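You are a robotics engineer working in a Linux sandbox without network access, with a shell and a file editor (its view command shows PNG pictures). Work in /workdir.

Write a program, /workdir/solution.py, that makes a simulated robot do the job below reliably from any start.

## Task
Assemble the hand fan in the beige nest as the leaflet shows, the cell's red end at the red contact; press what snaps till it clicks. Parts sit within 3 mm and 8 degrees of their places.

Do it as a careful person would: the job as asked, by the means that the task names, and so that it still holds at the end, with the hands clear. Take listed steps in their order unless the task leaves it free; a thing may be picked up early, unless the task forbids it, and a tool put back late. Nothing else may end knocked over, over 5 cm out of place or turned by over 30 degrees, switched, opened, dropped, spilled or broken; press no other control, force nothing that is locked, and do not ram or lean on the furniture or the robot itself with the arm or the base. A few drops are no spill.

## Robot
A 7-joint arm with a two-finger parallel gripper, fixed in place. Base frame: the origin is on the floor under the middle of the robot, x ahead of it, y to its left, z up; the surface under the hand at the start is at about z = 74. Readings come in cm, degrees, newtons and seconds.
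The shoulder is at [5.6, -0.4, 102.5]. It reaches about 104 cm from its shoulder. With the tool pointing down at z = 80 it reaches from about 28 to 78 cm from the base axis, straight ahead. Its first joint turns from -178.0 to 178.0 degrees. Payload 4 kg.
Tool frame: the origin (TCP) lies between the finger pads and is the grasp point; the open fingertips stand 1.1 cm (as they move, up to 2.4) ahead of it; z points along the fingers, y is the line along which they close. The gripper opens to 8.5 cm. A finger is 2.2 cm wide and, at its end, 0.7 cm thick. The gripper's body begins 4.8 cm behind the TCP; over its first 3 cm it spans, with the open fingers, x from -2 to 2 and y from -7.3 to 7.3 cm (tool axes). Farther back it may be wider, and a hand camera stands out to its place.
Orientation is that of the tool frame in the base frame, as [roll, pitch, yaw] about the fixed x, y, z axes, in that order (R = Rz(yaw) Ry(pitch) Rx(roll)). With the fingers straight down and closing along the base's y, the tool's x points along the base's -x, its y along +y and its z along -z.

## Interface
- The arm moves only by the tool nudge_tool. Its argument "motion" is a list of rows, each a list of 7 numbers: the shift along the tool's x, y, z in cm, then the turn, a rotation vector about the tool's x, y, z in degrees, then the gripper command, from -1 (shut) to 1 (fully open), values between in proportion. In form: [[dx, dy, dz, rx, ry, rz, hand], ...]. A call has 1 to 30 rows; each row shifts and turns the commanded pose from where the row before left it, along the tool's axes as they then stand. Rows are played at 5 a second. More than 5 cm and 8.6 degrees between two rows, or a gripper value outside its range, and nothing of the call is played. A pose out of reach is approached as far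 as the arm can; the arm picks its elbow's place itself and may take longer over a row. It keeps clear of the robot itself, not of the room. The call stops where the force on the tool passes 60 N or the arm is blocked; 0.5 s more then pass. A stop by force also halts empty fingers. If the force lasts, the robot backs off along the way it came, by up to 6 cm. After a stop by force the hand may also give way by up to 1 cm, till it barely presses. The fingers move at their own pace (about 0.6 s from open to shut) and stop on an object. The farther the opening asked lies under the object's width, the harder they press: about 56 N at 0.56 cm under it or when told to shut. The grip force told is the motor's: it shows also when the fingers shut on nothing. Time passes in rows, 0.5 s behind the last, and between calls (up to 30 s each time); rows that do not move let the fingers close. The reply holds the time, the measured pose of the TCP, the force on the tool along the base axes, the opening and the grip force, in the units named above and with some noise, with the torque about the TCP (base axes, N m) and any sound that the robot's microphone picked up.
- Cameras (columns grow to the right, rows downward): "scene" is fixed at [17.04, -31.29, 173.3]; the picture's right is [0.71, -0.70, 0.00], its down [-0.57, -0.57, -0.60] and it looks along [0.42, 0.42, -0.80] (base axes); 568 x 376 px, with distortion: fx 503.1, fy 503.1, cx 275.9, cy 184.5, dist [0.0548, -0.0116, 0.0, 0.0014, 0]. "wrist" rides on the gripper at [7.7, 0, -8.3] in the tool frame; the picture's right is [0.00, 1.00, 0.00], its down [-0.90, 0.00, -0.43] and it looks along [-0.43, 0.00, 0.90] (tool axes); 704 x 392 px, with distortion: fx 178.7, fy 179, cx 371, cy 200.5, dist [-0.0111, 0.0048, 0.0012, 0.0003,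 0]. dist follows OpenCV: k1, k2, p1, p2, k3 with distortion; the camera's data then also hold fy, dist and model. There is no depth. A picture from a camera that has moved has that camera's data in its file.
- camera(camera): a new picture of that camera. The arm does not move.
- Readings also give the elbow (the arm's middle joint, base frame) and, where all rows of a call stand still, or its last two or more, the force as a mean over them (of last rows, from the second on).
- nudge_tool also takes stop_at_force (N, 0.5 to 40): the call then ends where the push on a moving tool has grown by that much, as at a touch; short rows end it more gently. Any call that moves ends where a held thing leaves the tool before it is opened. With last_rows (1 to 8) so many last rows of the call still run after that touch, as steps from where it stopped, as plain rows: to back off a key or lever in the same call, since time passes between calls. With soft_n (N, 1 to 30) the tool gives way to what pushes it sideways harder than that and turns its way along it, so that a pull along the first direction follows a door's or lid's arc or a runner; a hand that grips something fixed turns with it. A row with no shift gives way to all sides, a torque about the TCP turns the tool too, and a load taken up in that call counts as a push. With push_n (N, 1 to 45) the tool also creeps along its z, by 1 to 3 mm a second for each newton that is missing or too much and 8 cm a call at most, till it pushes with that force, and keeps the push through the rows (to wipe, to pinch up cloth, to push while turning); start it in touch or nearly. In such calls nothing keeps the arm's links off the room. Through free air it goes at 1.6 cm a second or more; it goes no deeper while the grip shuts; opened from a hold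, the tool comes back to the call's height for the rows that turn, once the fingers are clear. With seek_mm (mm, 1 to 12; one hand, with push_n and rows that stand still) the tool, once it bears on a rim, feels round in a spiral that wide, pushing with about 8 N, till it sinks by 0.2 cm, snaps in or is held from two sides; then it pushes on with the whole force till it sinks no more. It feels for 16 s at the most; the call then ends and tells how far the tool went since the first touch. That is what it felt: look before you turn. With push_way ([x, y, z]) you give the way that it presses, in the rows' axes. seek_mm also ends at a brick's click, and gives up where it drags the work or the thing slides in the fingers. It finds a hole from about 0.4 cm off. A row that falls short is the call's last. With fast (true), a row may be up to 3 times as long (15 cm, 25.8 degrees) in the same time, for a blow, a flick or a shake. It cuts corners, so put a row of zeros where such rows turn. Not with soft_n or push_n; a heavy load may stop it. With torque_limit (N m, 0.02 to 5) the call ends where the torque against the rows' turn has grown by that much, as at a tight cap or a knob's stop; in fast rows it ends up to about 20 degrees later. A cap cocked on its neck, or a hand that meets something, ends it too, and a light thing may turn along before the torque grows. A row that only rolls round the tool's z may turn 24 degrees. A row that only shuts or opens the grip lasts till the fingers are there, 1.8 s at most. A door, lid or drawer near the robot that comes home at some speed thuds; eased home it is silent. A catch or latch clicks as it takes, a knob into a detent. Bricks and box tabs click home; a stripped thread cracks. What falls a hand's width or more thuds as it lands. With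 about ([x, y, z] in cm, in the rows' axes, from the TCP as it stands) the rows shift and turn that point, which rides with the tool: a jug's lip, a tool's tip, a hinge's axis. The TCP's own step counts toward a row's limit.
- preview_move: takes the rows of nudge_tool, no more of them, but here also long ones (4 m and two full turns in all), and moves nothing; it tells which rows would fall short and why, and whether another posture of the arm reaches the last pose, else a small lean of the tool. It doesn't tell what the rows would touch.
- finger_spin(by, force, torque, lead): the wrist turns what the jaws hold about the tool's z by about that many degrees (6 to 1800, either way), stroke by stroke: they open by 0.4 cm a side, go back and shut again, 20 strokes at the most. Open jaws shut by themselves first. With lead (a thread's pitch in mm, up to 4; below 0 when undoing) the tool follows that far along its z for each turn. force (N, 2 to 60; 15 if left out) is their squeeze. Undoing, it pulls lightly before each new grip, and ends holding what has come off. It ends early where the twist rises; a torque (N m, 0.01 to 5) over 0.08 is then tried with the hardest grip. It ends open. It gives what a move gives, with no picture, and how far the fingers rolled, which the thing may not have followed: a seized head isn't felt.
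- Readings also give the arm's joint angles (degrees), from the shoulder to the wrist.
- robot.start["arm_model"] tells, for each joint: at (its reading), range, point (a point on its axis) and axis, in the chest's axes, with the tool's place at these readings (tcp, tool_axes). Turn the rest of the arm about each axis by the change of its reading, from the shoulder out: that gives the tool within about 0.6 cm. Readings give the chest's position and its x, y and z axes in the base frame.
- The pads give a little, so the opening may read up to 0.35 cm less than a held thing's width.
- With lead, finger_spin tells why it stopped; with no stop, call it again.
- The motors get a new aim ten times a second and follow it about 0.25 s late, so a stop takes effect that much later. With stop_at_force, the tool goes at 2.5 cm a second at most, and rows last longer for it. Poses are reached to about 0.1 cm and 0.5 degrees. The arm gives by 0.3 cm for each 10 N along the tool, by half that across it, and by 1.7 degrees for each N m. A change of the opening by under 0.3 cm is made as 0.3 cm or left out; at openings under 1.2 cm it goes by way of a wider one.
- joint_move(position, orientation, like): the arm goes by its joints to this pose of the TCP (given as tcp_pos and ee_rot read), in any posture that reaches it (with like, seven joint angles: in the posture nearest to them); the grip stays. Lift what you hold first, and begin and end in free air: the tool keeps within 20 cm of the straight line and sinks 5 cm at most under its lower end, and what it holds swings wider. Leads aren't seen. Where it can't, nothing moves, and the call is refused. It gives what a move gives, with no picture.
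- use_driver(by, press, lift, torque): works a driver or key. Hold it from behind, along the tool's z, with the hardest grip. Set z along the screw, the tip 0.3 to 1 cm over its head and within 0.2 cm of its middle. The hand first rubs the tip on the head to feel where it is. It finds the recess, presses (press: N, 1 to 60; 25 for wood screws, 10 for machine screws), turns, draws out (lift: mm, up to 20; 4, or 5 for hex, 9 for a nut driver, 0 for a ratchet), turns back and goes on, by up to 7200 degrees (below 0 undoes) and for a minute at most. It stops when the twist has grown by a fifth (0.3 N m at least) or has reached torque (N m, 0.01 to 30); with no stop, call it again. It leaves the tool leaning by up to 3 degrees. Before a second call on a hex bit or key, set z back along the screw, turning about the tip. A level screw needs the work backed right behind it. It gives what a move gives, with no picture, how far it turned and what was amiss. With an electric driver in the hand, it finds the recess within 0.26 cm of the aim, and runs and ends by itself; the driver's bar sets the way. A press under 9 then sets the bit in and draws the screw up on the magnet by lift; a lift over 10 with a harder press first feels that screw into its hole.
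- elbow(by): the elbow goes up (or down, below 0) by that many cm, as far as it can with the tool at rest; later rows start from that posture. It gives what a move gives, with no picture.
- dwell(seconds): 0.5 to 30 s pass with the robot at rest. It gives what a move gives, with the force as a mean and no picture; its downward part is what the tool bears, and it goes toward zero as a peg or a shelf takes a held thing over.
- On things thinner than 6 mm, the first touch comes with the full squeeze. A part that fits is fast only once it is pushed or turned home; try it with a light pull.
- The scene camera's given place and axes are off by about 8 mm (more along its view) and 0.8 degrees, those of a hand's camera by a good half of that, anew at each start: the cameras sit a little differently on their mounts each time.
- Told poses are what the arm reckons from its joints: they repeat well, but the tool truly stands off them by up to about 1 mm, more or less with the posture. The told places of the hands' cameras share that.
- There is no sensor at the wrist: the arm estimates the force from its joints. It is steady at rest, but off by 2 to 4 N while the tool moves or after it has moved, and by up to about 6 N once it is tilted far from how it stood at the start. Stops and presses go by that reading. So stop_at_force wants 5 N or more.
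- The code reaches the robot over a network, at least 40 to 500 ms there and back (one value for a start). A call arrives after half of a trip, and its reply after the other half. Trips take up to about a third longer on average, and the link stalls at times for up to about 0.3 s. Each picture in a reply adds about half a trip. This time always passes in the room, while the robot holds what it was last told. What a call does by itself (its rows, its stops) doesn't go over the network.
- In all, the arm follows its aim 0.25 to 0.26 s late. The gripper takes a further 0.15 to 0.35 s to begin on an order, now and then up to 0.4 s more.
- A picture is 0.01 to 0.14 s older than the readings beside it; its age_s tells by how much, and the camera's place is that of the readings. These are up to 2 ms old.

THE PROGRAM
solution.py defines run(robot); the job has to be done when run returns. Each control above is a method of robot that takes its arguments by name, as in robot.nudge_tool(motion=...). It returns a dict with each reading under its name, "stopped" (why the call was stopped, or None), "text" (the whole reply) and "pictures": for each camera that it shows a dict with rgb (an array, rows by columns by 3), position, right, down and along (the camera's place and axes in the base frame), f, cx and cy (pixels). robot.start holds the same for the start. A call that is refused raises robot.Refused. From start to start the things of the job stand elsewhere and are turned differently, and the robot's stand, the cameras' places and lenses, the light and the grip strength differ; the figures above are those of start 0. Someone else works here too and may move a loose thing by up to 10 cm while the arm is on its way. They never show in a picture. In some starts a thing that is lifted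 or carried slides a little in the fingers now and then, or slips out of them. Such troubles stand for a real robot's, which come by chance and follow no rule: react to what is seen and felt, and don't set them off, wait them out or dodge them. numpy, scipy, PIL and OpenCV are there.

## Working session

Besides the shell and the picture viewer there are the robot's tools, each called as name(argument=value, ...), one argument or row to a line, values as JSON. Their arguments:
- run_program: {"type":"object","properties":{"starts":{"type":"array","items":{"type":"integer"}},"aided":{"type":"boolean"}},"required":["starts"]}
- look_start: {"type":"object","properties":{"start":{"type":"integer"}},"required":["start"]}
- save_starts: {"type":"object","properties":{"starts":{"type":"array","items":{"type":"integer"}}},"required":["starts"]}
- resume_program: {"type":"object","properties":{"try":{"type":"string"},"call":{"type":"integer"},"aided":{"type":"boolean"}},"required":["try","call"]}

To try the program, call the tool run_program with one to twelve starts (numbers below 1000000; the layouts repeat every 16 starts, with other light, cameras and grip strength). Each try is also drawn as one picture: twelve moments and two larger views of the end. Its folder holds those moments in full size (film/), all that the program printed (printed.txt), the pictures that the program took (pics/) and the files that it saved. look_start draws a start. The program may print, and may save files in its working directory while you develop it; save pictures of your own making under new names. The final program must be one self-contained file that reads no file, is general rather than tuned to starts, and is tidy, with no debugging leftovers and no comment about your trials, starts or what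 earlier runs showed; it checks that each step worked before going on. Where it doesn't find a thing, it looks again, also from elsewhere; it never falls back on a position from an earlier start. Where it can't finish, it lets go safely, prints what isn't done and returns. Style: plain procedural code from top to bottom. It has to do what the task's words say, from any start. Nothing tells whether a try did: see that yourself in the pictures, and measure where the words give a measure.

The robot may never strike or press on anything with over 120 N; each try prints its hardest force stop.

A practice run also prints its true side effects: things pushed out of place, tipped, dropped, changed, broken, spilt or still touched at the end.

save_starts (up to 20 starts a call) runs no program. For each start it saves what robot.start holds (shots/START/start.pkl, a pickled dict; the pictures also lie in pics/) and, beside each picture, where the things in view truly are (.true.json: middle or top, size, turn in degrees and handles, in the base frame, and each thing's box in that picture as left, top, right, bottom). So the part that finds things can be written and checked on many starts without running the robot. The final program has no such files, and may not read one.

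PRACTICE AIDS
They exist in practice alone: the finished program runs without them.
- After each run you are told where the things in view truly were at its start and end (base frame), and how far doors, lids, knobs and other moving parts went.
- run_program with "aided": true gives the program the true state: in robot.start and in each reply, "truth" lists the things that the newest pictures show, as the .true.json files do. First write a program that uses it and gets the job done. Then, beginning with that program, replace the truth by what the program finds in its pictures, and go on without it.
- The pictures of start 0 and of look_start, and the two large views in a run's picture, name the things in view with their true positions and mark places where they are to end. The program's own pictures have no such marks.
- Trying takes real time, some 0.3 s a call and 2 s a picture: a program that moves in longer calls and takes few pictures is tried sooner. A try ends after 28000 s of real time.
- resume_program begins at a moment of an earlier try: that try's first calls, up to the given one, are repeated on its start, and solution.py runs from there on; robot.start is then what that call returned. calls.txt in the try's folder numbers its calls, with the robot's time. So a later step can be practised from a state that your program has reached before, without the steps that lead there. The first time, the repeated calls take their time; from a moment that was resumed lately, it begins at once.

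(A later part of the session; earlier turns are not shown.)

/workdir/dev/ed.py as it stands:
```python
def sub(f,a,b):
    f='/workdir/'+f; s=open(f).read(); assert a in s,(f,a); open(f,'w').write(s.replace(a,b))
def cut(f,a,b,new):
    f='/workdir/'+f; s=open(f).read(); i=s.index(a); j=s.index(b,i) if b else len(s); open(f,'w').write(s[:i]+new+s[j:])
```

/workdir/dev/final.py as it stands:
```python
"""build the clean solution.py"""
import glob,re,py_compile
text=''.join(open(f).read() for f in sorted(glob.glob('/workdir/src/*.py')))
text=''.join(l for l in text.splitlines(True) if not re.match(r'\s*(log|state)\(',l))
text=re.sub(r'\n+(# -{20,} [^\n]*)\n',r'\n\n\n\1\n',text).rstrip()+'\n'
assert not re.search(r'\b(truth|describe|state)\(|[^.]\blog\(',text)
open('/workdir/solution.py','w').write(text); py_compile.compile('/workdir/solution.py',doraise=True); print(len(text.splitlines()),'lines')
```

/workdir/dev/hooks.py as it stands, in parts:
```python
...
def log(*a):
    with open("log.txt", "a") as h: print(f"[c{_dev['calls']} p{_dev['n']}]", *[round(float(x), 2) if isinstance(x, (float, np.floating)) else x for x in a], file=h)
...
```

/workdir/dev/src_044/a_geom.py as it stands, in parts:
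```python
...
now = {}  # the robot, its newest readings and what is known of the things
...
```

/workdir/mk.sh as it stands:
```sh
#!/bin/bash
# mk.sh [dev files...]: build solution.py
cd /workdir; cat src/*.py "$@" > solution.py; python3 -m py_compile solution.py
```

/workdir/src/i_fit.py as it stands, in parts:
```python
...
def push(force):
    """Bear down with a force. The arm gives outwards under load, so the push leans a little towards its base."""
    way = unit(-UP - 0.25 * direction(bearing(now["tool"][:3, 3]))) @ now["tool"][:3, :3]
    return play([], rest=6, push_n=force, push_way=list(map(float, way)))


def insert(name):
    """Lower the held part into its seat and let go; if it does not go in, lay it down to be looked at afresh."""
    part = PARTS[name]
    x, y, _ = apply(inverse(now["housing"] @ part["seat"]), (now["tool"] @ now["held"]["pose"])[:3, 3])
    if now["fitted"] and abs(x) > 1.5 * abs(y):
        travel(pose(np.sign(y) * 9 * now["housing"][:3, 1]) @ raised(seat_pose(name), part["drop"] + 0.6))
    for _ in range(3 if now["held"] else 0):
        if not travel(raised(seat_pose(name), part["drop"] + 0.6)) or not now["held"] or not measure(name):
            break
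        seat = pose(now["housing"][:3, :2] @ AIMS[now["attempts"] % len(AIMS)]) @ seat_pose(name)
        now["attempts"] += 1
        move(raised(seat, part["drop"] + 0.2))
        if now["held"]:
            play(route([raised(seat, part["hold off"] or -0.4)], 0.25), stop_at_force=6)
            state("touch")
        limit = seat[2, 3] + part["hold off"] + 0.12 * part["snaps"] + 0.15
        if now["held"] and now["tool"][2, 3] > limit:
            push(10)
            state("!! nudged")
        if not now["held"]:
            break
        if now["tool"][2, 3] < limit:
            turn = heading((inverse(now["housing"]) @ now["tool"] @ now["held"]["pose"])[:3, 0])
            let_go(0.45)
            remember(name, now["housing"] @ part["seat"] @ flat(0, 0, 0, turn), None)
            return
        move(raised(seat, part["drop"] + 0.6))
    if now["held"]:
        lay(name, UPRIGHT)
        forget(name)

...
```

run_program(
  starts=[140,147,148,149,150,151,152,153],
  aided=true,
)

```text
start 140: the program ran to its end; ended at 835 s after 441 calls; force stops 0; side effects: none; picture: runs/045_start140/film.png
truly, at the start (base frame, cm): fan housing middle [39.6, 32.4, 75.5], turned 35.0 degrees; circuit board middle [61.9, -6.2, 74.9], turned -178.0 degrees; red contact middle [66.6, -2.2, 74.9], turned -48.0 degrees; black contact middle [70.4, -1.7, 74.9], turned -121.0 degrees; battery cell middle [64.5, -14.4, 74.9], turned 91.0 degrees; charging port middle [80.0, -27.8, 75.0], turned -74.0 degrees; fan motor middle [64.0, 3.8, 75.2], turned -31.0 degrees; small rotor middle [64.3, 30.7, 74.8], turned -76.0 degrees; front grille middle [66.5, 47.2, 75.0], turned -121.0 degrees; centre cap middle [71.2, 14.6, 74.6], turned 11.0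 degrees; long cover middle [40.9, -10.2, 74.8], turned 139.0 degrees; speed knob middle [50.7, -7.9, 74.7], turned -22.0 degrees; power key middle [61.9, 13.4, 74.6], turned 131.0 degrees
truly, at the end (base frame, cm): fan housing middle [53.7, 10.9, 76.7], turned -90.0 degrees; small rotor middle [53.8, 18.1, 77.8], turned -14.0 degrees; front grille middle [53.7, 17.9, 78.9], turned -69.0 degrees; centre cap middle [53.7, 17.9, 79.6], turned 103.0 degrees; long cover middle [53.7, 5.9, 77.1], turned -90.0 degrees; speed knob middle [53.7, 11.7, 77.9], turned 110.0 degrees; power key middle [53.7, 10.0, 77.7], turned -171.0 degrees; leaflet middle [86.7, 11.0, 87.3], turned -90.0 degrees
The fan is assembled.

start 147: the program ran to its end; ended at 1050 s after 496 calls; force stops 0; side effects: none; picture: runs/045_start147/film.png
truly, at the start (base frame, cm): fan housing middle [49.4, 53.2, 75.5], turned 63.0 degrees; circuit board middle [69.0, 12.6, 74.9], turned 2.0 degrees; red contact middle [56.0, -5.4, 74.9], turned 7.0 degrees; black contact middle [67.5, 2.3, 74.9], turned 72.0 degrees; battery cell middle [51.5, -18.3, 74.9], turned -138.0 degrees; charging port middle [57.9, -24.9, 75.0], turned 66.0 degrees; fan motor middle [44.1, 20.2, 75.2], turned -38.0 degrees; small rotor middle [62.4, 29.5, 74.8], turned -32.0 degrees; front grille middle [71.1, 55.3, 75.0], turned 48.0 degrees; centre cap middle [65.6, -2.7, 74.6], turned -173.0 degrees; long cover middle [70.2, -20.8, 74.8], turned 102.0 degrees; speed knob middle [63.9, -32.1, 74.7], turned 1.0 degrees; power key middle [45.9, -17.7, 74.6], turned 29.0 degrees
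truly, at the end (base frame, cm): fan housing middle [53.7, 10.9, 76.7], turned -90.0 degrees; small rotor middle [53.7, 18.0, 77.8], turned 26.0 degrees; front grille middle [53.7, 17.9, 78.9], turned 103.0 degrees; centre cap middle [53.7, 17.9, 79.6], turned -80.0 degrees; long cover middle [53.7, 5.9, 77.1], turned -90.0 degrees; speed knob middle [53.7, 11.6, 77.9], turned -126.0 degrees; power key middle [53.7, 9.9, 77.7], turned -117.0 degrees; leaflet middle [86.7, 11.8, 87.3], turned -89.0 degrees
The fan is assembled.

start 148: the program ran to its end; ended at 1266 s after 631 calls; force stops 0; side effects: none; picture: runs/045_start148/film.png
truly, at the start (base frame, cm): fan housing middle [40.6, 25.6, 75.5], turned 6.0 degrees; circuit board middle [51.6, -34.1, 74.9], turned -124.0 degrees; red contact middle [63.3, 2.1, 74.9], turned -29.0 degrees; black contact middle [65.8, -6.6, 74.9], turned 48.0 degrees; battery cell middle [74.4, -34.0, 74.9], turned -143.0 degrees; charging port middle [58.3, -11.4, 75.0], turned 159.0 degrees; fan motor middle [66.0, 39.6, 75.2], turned 60.0 degrees; small rotor middle [66.2, 30.1, 74.8], turned 97.0 degrees; front grille middle [77.1, 52.1, 75.0], turned -19.0 degrees; centre cap middle [66.5, 12.0, 74.6], turned -82.0 degrees; long cover middle [53.6, -17.9, 74.8], turned 0.0 degrees; speed knob middle [43.0, -8.5, 74.7], turned 93.0 degrees; power key middle [45.1, -32.5, 74.6], turned 133.0 degrees
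truly, at the end (base frame, cm): fan housing middle [53.8, 5.9, 76.7], turned -90.0 degrees; small rotor middle [53.8, 12.8, 77.8], turned 157.0 degrees; front grille middle [53.8, 12.9, 78.9], turned 38.0 degrees; centre cap middle [53.8, 12.9, 79.6], turned -3.0 degrees; long cover middle [53.8, 0.9, 77.1], turned -90.0 degrees; speed knob middle [53.8, 6.7, 77.9], turned 90.0 degrees; power key middle [53.8, 5.0, 77.7], turned 92.0 degrees; leaflet middle [85.9, 7.7, 87.3], turned -86.0 degrees
The fan is assembled.

start 149: the program ran to its end; ended at 1052 s after 543 calls; force stops 0; side effects: none; picture: runs/045_start149/film.png
truly, at the start (base frame, cm): fan housing middle [64.7, 42.0, 75.5], turned -89.0 degrees; circuit board middle [58.4, -31.8, 74.9], turned 39.0 degrees; red contact middle [71.5, -3.5, 74.9], turned -58.0 degrees; black contact middle [72.6, -16.0, 74.9], turned 1.0 degrees; battery cell middle [63.9, -10.4, 74.9], turned -165.0 degrees; charging port middle [81.8, -17.0, 75.0], turned -49.0 degrees; fan motor middle [49.6, 10.1, 75.2], turned -80.0 degrees; small rotor middle [49.4, 39.7, 74.8], turned 156.0 degrees; front grille middle [81.1, 49.1, 75.0], turned 129.0 degrees; centre cap middle [73.9, 23.7, 74.6], turned 69.0 degrees; long cover middle [51.6, -13.3, 74.8], turned 70.0 degrees; speed knob middle [43.6, -21.6, 74.7], turned -15.0 degrees; power key middle [45.8, 1.3, 74.6], turned -88.0 degrees
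truly, at the end (base frame, cm): fan housing middle [58.8, 10.9, 76.7], turned -90.0 degrees; small rotor middle [58.9, 17.8, 77.8], turned -156.0 degrees; front grille middle [58.8, 17.9, 78.9], turned -174.0 degrees; centre cap middle [58.8, 17.9, 79.6], turned 139.0 degrees; long cover middle [58.8, 5.9, 77.1], turned -90.0 degrees; speed knob middle [58.9, 11.6, 77.9], turned 69.0 degrees; power key middle [58.9, 9.9, 77.7], turned -34.0 degrees; leaflet middle [91.8, 8.4, 87.3], turned -92.0 degrees
The fan is assembled.

start 150: the program ran to its end; ended at 803 s after 477 calls; force stops 0; side effects: none; picture: runs/045_start150/film.png
truly, at the start (base frame, cm): fan housing middle [37.7, 24.4, 75.5], turned 128.0 degrees; circuit board middle [44.0, -36.0, 74.9], turned 112.0 degrees; red contact middle [62.9, -9.6, 74.9], turned 88.0 degrees; black contact middle [65.3, -5.3, 74.9], turned 113.0 degrees; battery cell middle [71.5, -17.9, 74.9], turned -21.0 degrees; charging port middle [51.1, -23.0, 75.0], turned -38.0 degrees; fan motor middle [60.4, 39.5, 75.2], turned 38.0 degrees; small rotor middle [63.1, 24.7, 74.8], turned 43.0 degrees; front grille middle [71.0, 52.9, 75.0], turned -19.0 degrees; centre cap middle [53.3, -12.5, 74.6], turned -85.0 degrees; long cover middle [41.3, -3.1, 74.8], turned -60.0 degrees; speed knob middle [43.7, -13.8, 74.7], turned -25.0 degrees; power key middle [41.0, -24.4, 74.6], turned 107.0 degrees; leaflet middle [86.7, 6.0, 87.3], turned -90.0 degrees
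truly, at the end (base frame, cm): fan housing middle [53.8, 5.9, 76.7], turned -90.0 degrees; small rotor middle [53.7, 12.9, 77.8], turned 109.0 degrees; front grille middle [53.8, 12.9, 78.9], turned 32.0 degrees; centre cap middle [53.8, 12.9, 79.6], turned 21.0 degrees; long cover middle [53.8, 0.9, 77.1], turned -90.0 degrees; speed knob middle [53.9, 6.7, 77.9], turned 126.0 degrees; power key middle [53.9, 5.0, 77.7], turned 58.0 degrees; leaflet middle [86.7, 6.0, 87.3], turned -90.0 degrees
The fan is assembled.

start 151: the program ran to its end; ended at 1124 s after 586 calls; force stops 0; side effects: none; picture: runs/045_start151/film.png
truly, at the start (base frame, cm): fan housing middle [39.7, 8.2, 75.5], turned -140.0 degrees; circuit board middle [76.6, -49.1, 74.9], turned -116.0 degrees; red contact middle [64.5, -11.1, 74.9], turned -99.0 degrees; black contact middle [71.2, -34.7, 74.9], turned 89.0 degrees; battery cell middle [67.1, -22.2, 74.9], turned 43.0 degrees; charging port middle [48.3, -32.0, 75.0], turned 138.0 degrees; fan motor middle [70.2, 2.1, 75.2], turned -103.0 degrees; small rotor middle [67.6, 15.8, 74.8], turned -117.0 degrees; front grille middle [59.3, 31.2, 75.0], turned -104.0 degrees; centre cap middle [70.1, -4.6, 74.6], turned 108.0 degrees; long cover middle [64.3, -35.9, 74.8], turned -107.0 degrees; speed knob middle [39.3, -11.2, 74.7], turned -130.0 degrees; power key middle [40.6, -23.1, 74.6], turned 99.0 degrees
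truly, at the end (base frame, cm): fan housing middle [53.8, -9.2, 76.7], turned -90.0 degrees; small rotor middle [53.9, -2.1, 77.8], turned -40.0 degrees; front grille middle [53.8, -2.2, 78.9], turned -45.0 degrees; centre cap middle [53.8, -2.2, 79.6], turned -158.0 degrees; long cover middle [53.8, -14.2, 77.1], turned -90.0 degrees; speed knob middle [53.9, -8.5, 77.9], turned -76.0 degrees; power key middle [53.9, -10.2, 77.7], turned 139.0 degrees; leaflet middle [86.7, -9.0, 87.3], turned -90.0 degrees
The fan is assembled.

start 152: the program ran to its end; ended at 2002 s after 770 calls; force stops 0; side effects: none; picture: runs/045_start152/film.png
truly, at the start (base frame, cm): fan housing middle [61.2, 39.6, 75.5], turned 97.0 degrees; circuit board middle [40.6, -7.0, 74.9], turned 176.0 degrees; red contact middle [75.5, -1.1, 74.9], turned -176.0 degrees; black contact middle [77.0, -5.9, 74.9], turned -80.0 degrees; battery cell middle [71.5, -24.9, 74.9], turned 103.0 degrees; charging port middle [70.4, -16.0, 75.0], turned -53.0 degrees; fan motor middle [48.4, 0.1, 75.2], turned -71.0 degrees; small rotor middle [87.2, 33.5, 74.8], turned 42.0 degrees; front grille middle [76.1, 51.0, 75.0], turned 162.0 degrees; centre cap middle [53.9, -7.9, 74.6], turned 72.0 degrees; long cover middle [50.9, -23.9, 74.8], turned -142.0 degrees; speed knob middle [66.1, -21.7, 74.7], turned -143.0 degrees; power key middle [81.7, -28.6, 74.6], turned 109.0 degrees
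truly, at the end (base frame, cm): fan housing middle [47.2, -4.3, 75.5], turned 60.0 degrees; circuit board middle [47.3, -4.1, 75.6], turned 61.0 degrees; fan motor middle [43.6, -10.3, 75.4], turned 169.0 degrees; small rotor middle [43.6, -10.2, 76.6], turned 25.0 degrees; front grille middle [76.1, 51.0, 75.0], turned 162.0 degrees; centre cap middle [53.9, -7.9, 74.6], turned 72.0 degrees; long cover middle [49.7, 0.1, 75.9], turned 60.0 degrees; speed knob middle [66.1, -21.7, 74.7], turned -143.0 degrees; power key middle [81.7, -28.6, 74.6], turned 109.0 degrees
FAILED cover
Not fitted: cover, key, knob, grille, cap

start 153: the program ran to its end; ended at 534 s after 308 calls; force stops 0; side effects: hf cell on the floor; picture: runs/045_start153/film.png
truly, at the start (base frame, cm): fan housing middle [39.8, 13.8, 75.5], turned -79.0 degrees; circuit board middle [79.6, -20.9, 74.9], turned 74.0 degrees; red contact middle [62.6, 7.6, 74.9], turned -115.0 degrees; black contact middle [61.1, -7.3, 74.9], turned 14.0 degrees; battery cell middle [43.8, -3.5, 74.9], turned -136.0 degrees; charging port middle [55.8, -25.0, 75.0], turned -77.0 degrees; fan motor middle [55.1, 49.1, 75.2], turned -1.0 degrees; small rotor middle [56.7, 37.7, 74.8], turned -57.0 degrees; front grille middle [85.4, 45.7, 75.0], turned -56.0 degrees; centre cap middle [43.8, 40.9, 74.6], turned -9.0 degrees; long cover middle [39.2, -18.0, 74.8], turned -160.0 degrees; speed knob middle [61.4, -23.0, 74.7], turned -147.0 degrees; power key middle [48.2, -9.3, 74.6], turned -168.0 degrees
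truly, at the end (base frame, cm): fan housing middle [53.8, 10.8, 76.7], turned -90.0 degrees; circuit board middle [53.7, 10.6, 76.8], turned -89.0 degrees; red contact middle [53.7, 8.5, 76.5], turned 90.0 degrees; black contact middle [53.8, 1.0, 76.5], turned 90.0 degrees; charging port middle [53.8, -0.2, 76.5], turned 89.0 degrees; fan motor middle [53.8, 17.8, 76.6], turned 44.0 degrees; small rotor middle [53.8, 18.0, 77.8], turned -4.0 degrees; front grille middle [85.4, 45.7, 75.0], turned -56.0 degrees; centre cap middle [43.8, 40.9, 74.6], turned -9.0 degrees; long cover middle [39.2, -18.0, 74.8], turned -160.0 degrees; speed knob middle [61.4, -23.0, 74.7], turned -147.0 degrees; power key middle [48.2, -9.3, 74.6], turned -168.0 degrees; leaflet middle [84.2, 4.4, 87.3], turned -85.0 degrees
FAILED cell
Not fitted: cell, cover, key, knob, grille, cap
```

```bash
cd /workdir; python3 dev/sl.py 045; echo; sed -n '/===== cover/,$p' runs/045_start152/log.txt | cut -c1-190 | head -50
```

```text
board 045_start147 34 4.8 1.1 0 1 [54.8, 10.8, 77.4]
cell 045_start140 50 5.8 2.2 0 37 [64.1, -11.0, 74.9]
cell 045_start140 57 5.2 0.7 35 39 [62.6, 4.2, 74.9]
cell 045_start147 61 5.8 15.0 0 147 [31.2, -1.3, 74.9]
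cell 045_start148 72 6.5 22.0 0 129 [75.8, 1.2, 74.9]
cell 045_start149 53 5.8 3.0 0 31 [64.9, -4.9, 74.9]
cell 045_start150 50 6.3 23.2 148 51 [76.2, 5.4, 74.9]
cell 045_start151 62 6.4 6.7 1 85 [67.3, -21.4, 74.9]
cell 045_start151 69 6.4 1.6 88 90 [66.5, -21.4, 74.9]
cell 045_start152 63 5.9 2.9 0 111 [73.2, -17.9, 74.9]
cell 045_start153 53 6.4 8.5 0 80 [53.9, 12.1, 0.9]
housing 045_start148 19 3.8 2.1 0 11 [50.2, 12.5, 77.4]
key 045_start147 77 4.1 3.5 90 90 [43.3, -20.2, 74.6]
key 045_start148 97 6.9 4.0 0 0 [41.9, -32.8, 74.8]
key 045_start148 104 6.9 4.1 0 90 [45.8, -2.1, 74.6]
key 045_start148 133 6.8 12.3 0 0 [38.1, -10.5, 74.8]
key 045_start149 73 6.1 1.9 1 0 [57.4, 8.8, 78.7]
key 045_start149 86 4.6 3.2 90 90 [45.8, 7.3, 74.6]
key 045_start150 84 4.0 1.5 90 0 [42.4, -25.9, 74.8]
key 045_start151 94 7.4 19.5 0 90 [39.0, -35.7, 74.6]
key 045_start151 101 4.1 3.0 90 90 [37.9, -33.7, 74.6]
knob 045_start140 92 7.5 4.1 0 0 [44.4, -1.0, 75.0]
knob 045_start147 93 4.1 1.2 90 90 [62.5, -30.7, 74.7]
knob 045_start147 100 4.2 3.1 90 90 [61.4, -32.2, 74.7]
knob 045_start148 147 6.5 8.5 90 180 [51.1, -11.3, 75.0]
knob 045_start148 159 4.7 1.4 90 0 [45.1, -16.2, 75.0]
knob 045_start149 105 4.0 0.8 90 90 [43.7, -20.9, 74.7]
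knob 045_start149 112 4.0 9.1 90 90 [46.7, -12.0, 74.7]
knob 045_start150 95 4.1 0.9 90 90 [43.7, -13.2, 74.7]
knob 045_start150 110 7.4 3.0 0 0 [43.7, 3.8, 75.0]
knob 045_start151 128 4.7 3.5 90 90 [43.3, -17.5, 74.7]
knob 045_start151 135 4.1 2.7 90 90 [40.8, -16.6, 74.7]
motor 045_start151 23 6.5 2.0 0 0 [63.1, -0.8, 75.2]
rotor 045_start152 30 5.9 1.2 0 13 [53.7, 12.2, 75.5]

[c271 p72] ===== cover
[c273 p73] seen cover (True, 0.97, array([ 50.895, -24.001,  74.875]), array([ 0.027,  0.015, -0.   ])) TRUE [50.9, -23.9] foot 74.0 yaw -142.0 tilt 0
[c275 p73] take True 2.3 38.38 [ 0. -0.] miss 0.05
[c277 p74] gripped 4.0 30.3 0.89 [-0.015  0.014] [0.566 0.037 2.842] [0. 0. 0.]
[c280 p75]   held 0.38 [ 0.029 -0.116] 0.43 err [-0.05 -0.18  2.21] TRUE [-0.18 -0.  ] foot 1.5 yaw -90.0 tilt 1
[c282 p75]     touch [-0.01  0.01  0.73] F [-1.1, -1.0, 1.4] w 4.0 stop
[c283 p75]       !! heard: snap
[c283 p75]     !! nudged [-0.03 -0.    0.52] F [-1.5, -1.2, 9.5] w 4.0 
[c286 p76]   held 0.4 [ 0.078 -0.058] 0.21 err [-0.01 -0.1   2.25] TRUE [-0.08 -0.  ] foot 1.7 yaw -90.0 tilt 1
[c288 p76]     touch [-0.05  0.    0.52] F [0.3, 0.1, -0.3] w 4.0 stop
[c289 p76]     !! nudged [-0.06 -0.01  0.52] F [1.3, -0.3, 7.7] w 4.0 
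[c292 p77]   held 0.4 [ 0.039 -0.029] 0.18 err [-0.03 -0.08  2.23] TRUE [-0.08 -0.  ] foot 1.6 yaw -89.0 tilt 1
[c294 p77]     touch [ 0.01 -0.01  0.56] F [-0.3, -0.9, 0.8] w 4.0 stop
[c295 p77]     !! nudged [ 0.   -0.02  0.53] F [-2.3, -1.7, 9.4] w 4.0 
[c296 p77] lay at [49.6  0.  74. ] 60.0 [-0.117  0.059]
[c299 p78] laid [-0.02  0.02  2.1 ]
[c300 p78] laid [0.03 0.01 2.1 ]
[c314 p84] look near cover 0.47 True at [ 12.8 -14.1   1.3] tilt 6 TRUE d 0.2 tilt 6
[c320 p87] look near cover 0.47 True at [ 12.8 -14.1   1.3] tilt 5 TRUE d 0.1 tilt 6
[c326 p90] look near cover 0.52 True at [ 12.8 -14.2   1.3] tilt 5 TRUE d 0.1 tilt 6
[c326 p90] rescue {'cost': 4.43, 'width': 3.93, 'opening': 5.13, 'left': 0.0, 'room': 2.93}
[c328 p90] take None 2.93 60.04 [1.882 4.943] miss 0.04
[c330 p91] gripped 4.0 30.1 0.78 [-0.057 -0.002] [-0.45   0.022  2.613] [ 0.  0. -0.]
[c330 p91] lay at [49.6   0.   73.98] 60.0 [ 0.157 -0.048]
[c333 p92] laid [-0.04  0.02  1.63]
[c334 p92] laid [0.01 0.01 1.64]
[c338 p93] seen cover (False, 0.42, array([49.6  ,  0.   , 74.875]), array([0., 0., 0.])) TRUE [49.7, 0.2] foot 75.0 yaw -120.0 tilt 6
[c350 p99] look near cover 0.46 True at [ 12.7 -14.2   1.3] tilt 6 TRUE d 0.1 tilt 6
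[c356 p102] look near cover 0.47 True at [ 12.7 -14.1   1.3] tilt 5 TRUE d 0.1 tilt 6
[c362 p105] look near cover 0.51 True at [ 12.7 -14.2   1.3] tilt 5 TRUE d 0.2 tilt 6
[c362 p105] rescue {'cost': 4.78, 'width': 3.93, 'opening': 5.13, 'left': 0.0, 'room': 2.93}
[c364 p105] take None 2.93 60.02 [1.34  5.327] miss 0.07
[c366 p106] gripped 4.03 30.2 0.86 [-0.018 -0.002] [-0.439  0.029  2.498] [ 0.   0.  -0.2]
[c366 p106] lay at [49.6   0.   73.98] 60.0 [-0.355  0.046]
[c369 p107] laid [ 0.01 -0.    2.07]
[c370 p107] laid [0.06 0.07 1.68]
[c374 p108] seen cover (False, 0.42, array([49.6  ,  0.   , 74.875]), array([0., 0., 0.])) TRUE [49.6, 0.1] foot 75.0 yaw -120.0 tilt 6
[c386 p114] look near cover 0.47 True at [ 12.7 -14.3   1.3] tilt 6 TRUE d 0.1 tilt 6
[c392 p117] look near cover 0.46 True at [ 12.7 -14.2   1.3] tilt 5 TRUE d 0.1 tilt 6
[c398 p120] look near cover 0.49 True at [ 12.7 -14.3   1.3] tilt 5 TRUE d 0.1 tilt 6
[c400 p121] look for cover None 0
[c402 p122] look for cover None 0
[c404 p123] look for cover None 0
[c406 p124] look for cover None 0
[c408 p125] look for cover None 0
[c410 p126] look for cover None 0
[c413 p127] look for cover None 0
[c415 p128] look for cover None 0
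[c417 p129] look for cover None 0
[c419 p130] look for cover None 0
```

```bash
cd /workdir && sed -n '/===== cell/,$p' runs/045_start153/log.txt | cut -c1-190 | head -14; echo; sed -n '/===== cell/,/===== cover/p' runs/045_start152/log.txt | cut -c1-190 | head -30
```

```text
[c210 p51] ===== cell
[c212 p52] seen cell (True, 0.83, array([43.704, -3.469, 74.9  ]), array([-0.05 , -0.006,  0.   ])) TRUE [43.8, -3.5] foot 74.0 yaw -136.0 tilt 0
[c214 p52] take True 1.47 44.18 [ 0. -0.] miss 0.09
[c216 p53] gripped 1.79 21.1 0.73 [0.002 0.099] [0.057 0.075 3.12 ] [0.  0.  0.4]
[c217 p53] DROPPED held thing left cell
[c218 p53]       !! heard: thud
[c225 p57] look for cell None 0
[c227 p58] look for cell None 0
[c229 p59] look for cell None 0
[c231 p60] look for cell None 0
[c233 p61] look for cell None 0
[c235 p62] look for cell None 0
[c237 p63] look for cell None 0
[c239 p64] look for cell None 0

[c232 p61] ===== cell
[c235 p62] seen cell (True, 0.85, array([ 71.44 , -24.999,  74.9  ]), array([0.05, 0.04, 0.  ])) TRUE [71.5, -24.9] foot 74.0 yaw 103.0 tilt 0
[c237 p62] take True 2.14 -76.71 [-0. -0.] miss 0.08
[c239 p63] gripped 1.79 29.3 0.78 [ 0.007 -0.09 ] [0.538 0.031 3.17 ] [0.  0.  0.2]
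[c240 p63] DROPPED held thing left cell
[c252 p69] look near cell 1.12 False at [30.7  9.4 -0.3] tilt 0 TRUE d 0.1 tilt 111
[c254 p69] take True 2.29 -34.18 [-0. -0.] miss 0.04
[c256 p70] gripped 1.76 24.4 0.84 [-0.036 -0.006] [-0.028  0.044  3.089] [0.  0.  0.4]
[c259 p71]   held 0.71 [0.016 0.02 ] -0.96 err [0.01 0.04 2.53] TRUE [-0.16  0.02] foot 2.3 yaw -90.0 tilt 110
[c261 p71]     touch [-0.08 -0.03  0.27] F [0.6, 0.2, 0.1] w 1.76 
[c268 p71] pressed -0.01 -0.04 10 [-0.7, 0.3, 10.2] False 0.02
[c271 p72] SEATED cell 0.87 0 [-0.072  0.049] 0.09 housing [0.088 0.002] 0.14 TRUE [-0.26  0.12] foot -0.2 yaw -90.0 tilt 103
[c271 p72] ===== cover
```

```bash
cd /workdir && python3 - <<'E'
import sys; sys.path.insert(0,'dev')
from ed import sub
sub('src/i_fit.py','''        if now["held"] and now["tool"][2, 3] > limit:
            push(10)''','''        if now["held"] and now["tool"][2, 3] > limit and not now["clicked"]:
            push(10)''')
sub('src/i_fit.py','''        if now["tool"][2, 3] < limit:
            turn''','''        if now["tool"][2, 3] < limit or now["clicked"]:
            turn''')
sub('src/i_fit.py','''    """Lower the held part into its seat and let go; if it does not go in, lay it down to be looked at afresh."""''','''    """Lower the held part till it is deep enough or clicks, and let go; if it does not go in, lay it down to be looked at afresh."""''')
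E
echo "--- sounds heard, by part and by the log line that follows"; python3 - <<'E'
import glob,collections
C=collections.Counter()
for d in sorted(glob.glob('/workdir/runs/0[34]*/log.txt')):
    L=[l.split('] ',1)[-1].strip() for l in open(d)]; part=None
    for i,t in enumerate(L):
        if t.startswith('====='): part=t[6:]
        if t.startswith('!! heard') and ('snap' in t or 'click' in t):
            nxt=L[i+1].split() if i+1<len(L) else ['']
            C[part,t[:30],' '.join(nxt[:2]) if nxt[0]=='!!' else nxt[0]]+=1
for k,v in sorted(C.items(),key=str): print(v,*k)
E
echo "--- key/knob handling in 045"; for s in 140 148 150; do echo $s; sed -n '/===== key/,/===== grille/p' runs/045_start$s/log.txt | grep -E "=====|DROPPED|left the tool|look near|touch|SEATED|rescue" | cut -c1-120; done
```

```text
--- sounds heard, by part and by the log line that follows
83 cap !! heard: snap pressed
1 cover !! heard: snap !! nudged
84 cover !! heard: snap pressed
83 grille !! heard: snap pressed
2 key !! heard: snap !! nudged
79 key !! heard: snap pressed
2 key !! heard: snap touch
2 knob !! heard: snap !! nudged
64 knob !! heard: snap pressed
17 knob !! heard: snap touch
1 motor !! heard: snap !! nudged
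88 motor !! heard: snap pressed
89 rotor !! heard: snap pressed
--- key/knob handling in 045
140
[c271 p70] ===== key
[c307 p81]     touch [0.03 0.11 0.11] F [0.8, -0.4, 0.7] w 1.2 stop
[c317 p82] SEATED key 0.81 0 [0.011 0.054] -3.68 housing [ 0.01  -0.036] -0.01 TRUE [0.04 0.05] foot 0.0 yaw -171.0 tilt
[c317 p82] ===== knob
[c351 p92] DROPPED held thing left knob
[c363 p98] look near knob 1.02 False at [18.9 -9.4 -0.2] tilt 0 TRUE d 0.1 tilt 0
[c371 p100]     touch [-0.    0.09  0.12] F [1.3, -0.8, 0.0] w 1.41 stop
[c382 p101] SEATED knob 0.79 0 [-0.013 -0.043] 1.07 housing [ 0.039 -0.031] -0.03 TRUE [-0.05 -0.04] foot 0.0 yaw 110.0 
[c382 p101] ===== grille
148
[c326 p87] ===== key
[c359 p97] DROPPED held thing left key
[c371 p103] look near key 1.13 False at [ 45.7 -11.9  -0.4] tilt 0 TRUE d 0.1 tilt 0
[c376 p104] DROPPED held thing left key
[c388 p110] look near key 0.8 False at [15.  -8.1 -0.6] tilt 90 TRUE d 0.2 tilt 90
[c427 p124] look near key 1.02 False at [ 28.2 -13.4  -0.6] tilt 90 TRUE d 0.1 tilt 90
[c456 p133]       !! stopped in row 16: the held thing left the tool; the commanded pose is now the measured one
[c464 p137] look near key 1.2 False at [ 23.4 -15.7  -0.4] tilt 0 TRUE d 0.1 tilt 0
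[c472 p139]     touch [0.02 0.04 0.12] F [-0.3, 0.9, 1.2] w 1.21 stop
[c482 p140] SEATED key 0.86 0 [0.077 0.05 ] 18.0 housing [0.038 0.07 ] 0.01 TRUE [-0.13  0.1 ] foot 0.0 yaw 93.0 tilt 0
[c482 p140] ===== knob
[c504 p147] DROPPED held thing left knob
[c516 p153] look near knob 1.06 True at [24.2 -2.8 -0.1] tilt 180 TRUE d 0.1 tilt 180
[c516 p153] rescue {'cost': 30.28, 'width': 1.4, 'opening': 2.6, 'left': 0.0, 'room': 0.58}
[c539 p159] DROPPED held thing left knob
[c551 p165] look near knob 1.06 False at [29.2 -8.8 -0.2] tilt 0 TRUE d 0.2 tilt 0
[c560 p167]     touch [-0.03  0.02  0.06] F [-2.0, 0.2, 0.4] w 1.4 stop
[c570 p168] SEATED knob 0.95 0 [-0.033  0.033] 23.04 housing [0.039 0.053] -0.06 TRUE [-0.2   0.05] foot 0.0 yaw 90.0 ti
[c570 p168] ===== grille
150
[c298 p82] ===== key
[c305 p84] DROPPED held thing left key
[c317 p90] look near key 1.15 False at [ 38.8 -11.4  -0.4] tilt 0 TRUE d 0.1 tilt 0
[c326 p92]     touch [-0.02  0.05  0.1 ] F [0.5, -1.7, 3.3] w 1.2 stop
[c337 p93] SEATED key 0.97 0 [-0.02   0.068] 35.84 housing [0.063 0.092] -0.06 TRUE [-0.15  0.1 ] foot 0.0 yaw 59.0 tilt
[c337 p93] ===== knob
[c344 p95] DROPPED held thing left knob
[c356 p101] look near knob 0.99 False at [ 26.1 -10.2  -0.5] tilt 90 TRUE d 0.2 tilt 90
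[c388 p110] DROPPED held thing left knob
[c400 p116] look near knob 0.91 False at [  9.  -10.2  -0.2] tilt 0 TRUE d 0.1 tilt 0
[c408 p118]     touch [-0.05  0.02  0.05] F [-1.1, -2.6, 2.1] w 1.4 stop
[c418 p119] SEATED knob 0.69 0 [-0.069  0.031] -6.21 housing [0.085 0.086] -0.04 TRUE [-0.27  0.08] foot 0.0 yaw 126.0 t
[c418 p119] ===== grille
```

```bash
cd /workdir && ./mk.sh dev/hooks.py; awk '/\[c388 /,/\[c427 /' runs/045_start148/log.txt | cut -c1-170
```

```text
[c388 p110] look near key 0.8 False at [15.  -8.1 -0.6] tilt 90 TRUE d 0.2 tilt 90
[c390 p110] take False 0.32 14.13 [ 0. -0.] miss 0.06
[c392 p111] gripped 1.21 27.4 0.52 [-0.016  0.023] [-0.357 -0.051  1.993] [-0.2  0.   0. ]
[c392 p111] lay at [ 39.689 -15.914  74.59 ] 36.0 [-0.042 -0.215]
[c395 p112] laid [-0.01  0.07 -0.  ]
[c399 p113] seen key (True, 0.62, array([ 40.342, -15.395,  74.59 ]), array([0.028, 0.061, 0.   ])) TRUE [40.4, -15.3] foot 73.8 yaw 126.0 tilt 90
[c403 p115] bore 0.78 {1: -0.0931046, -1: 0.50238264} [-0.031 -0.049  0.   ] 36.11
[c405 p115] take None None -143.89 [-48.473 -35.36 ] miss 2.23
[c408 p116] seen key (True, 0.64, array([ 40.341, -15.423,  74.59 ]), array([-0.001, -0.028,  0.   ])) TRUE [40.4, -15.3] foot 73.8 yaw 126.0 tilt 90
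[c412 p118] bore 0.84 {1: -0.05926788, -1: 0.51614124} [-0.02  -0.017  0.   ] 36.12
[c414 p118] take None None -143.88 [-48.465 -35.371] miss 0.89
[c427 p124] look near key 1.02 False at [ 28.2 -13.4  -0.6] tilt 90 TRUE d 0.1 tilt 90
```

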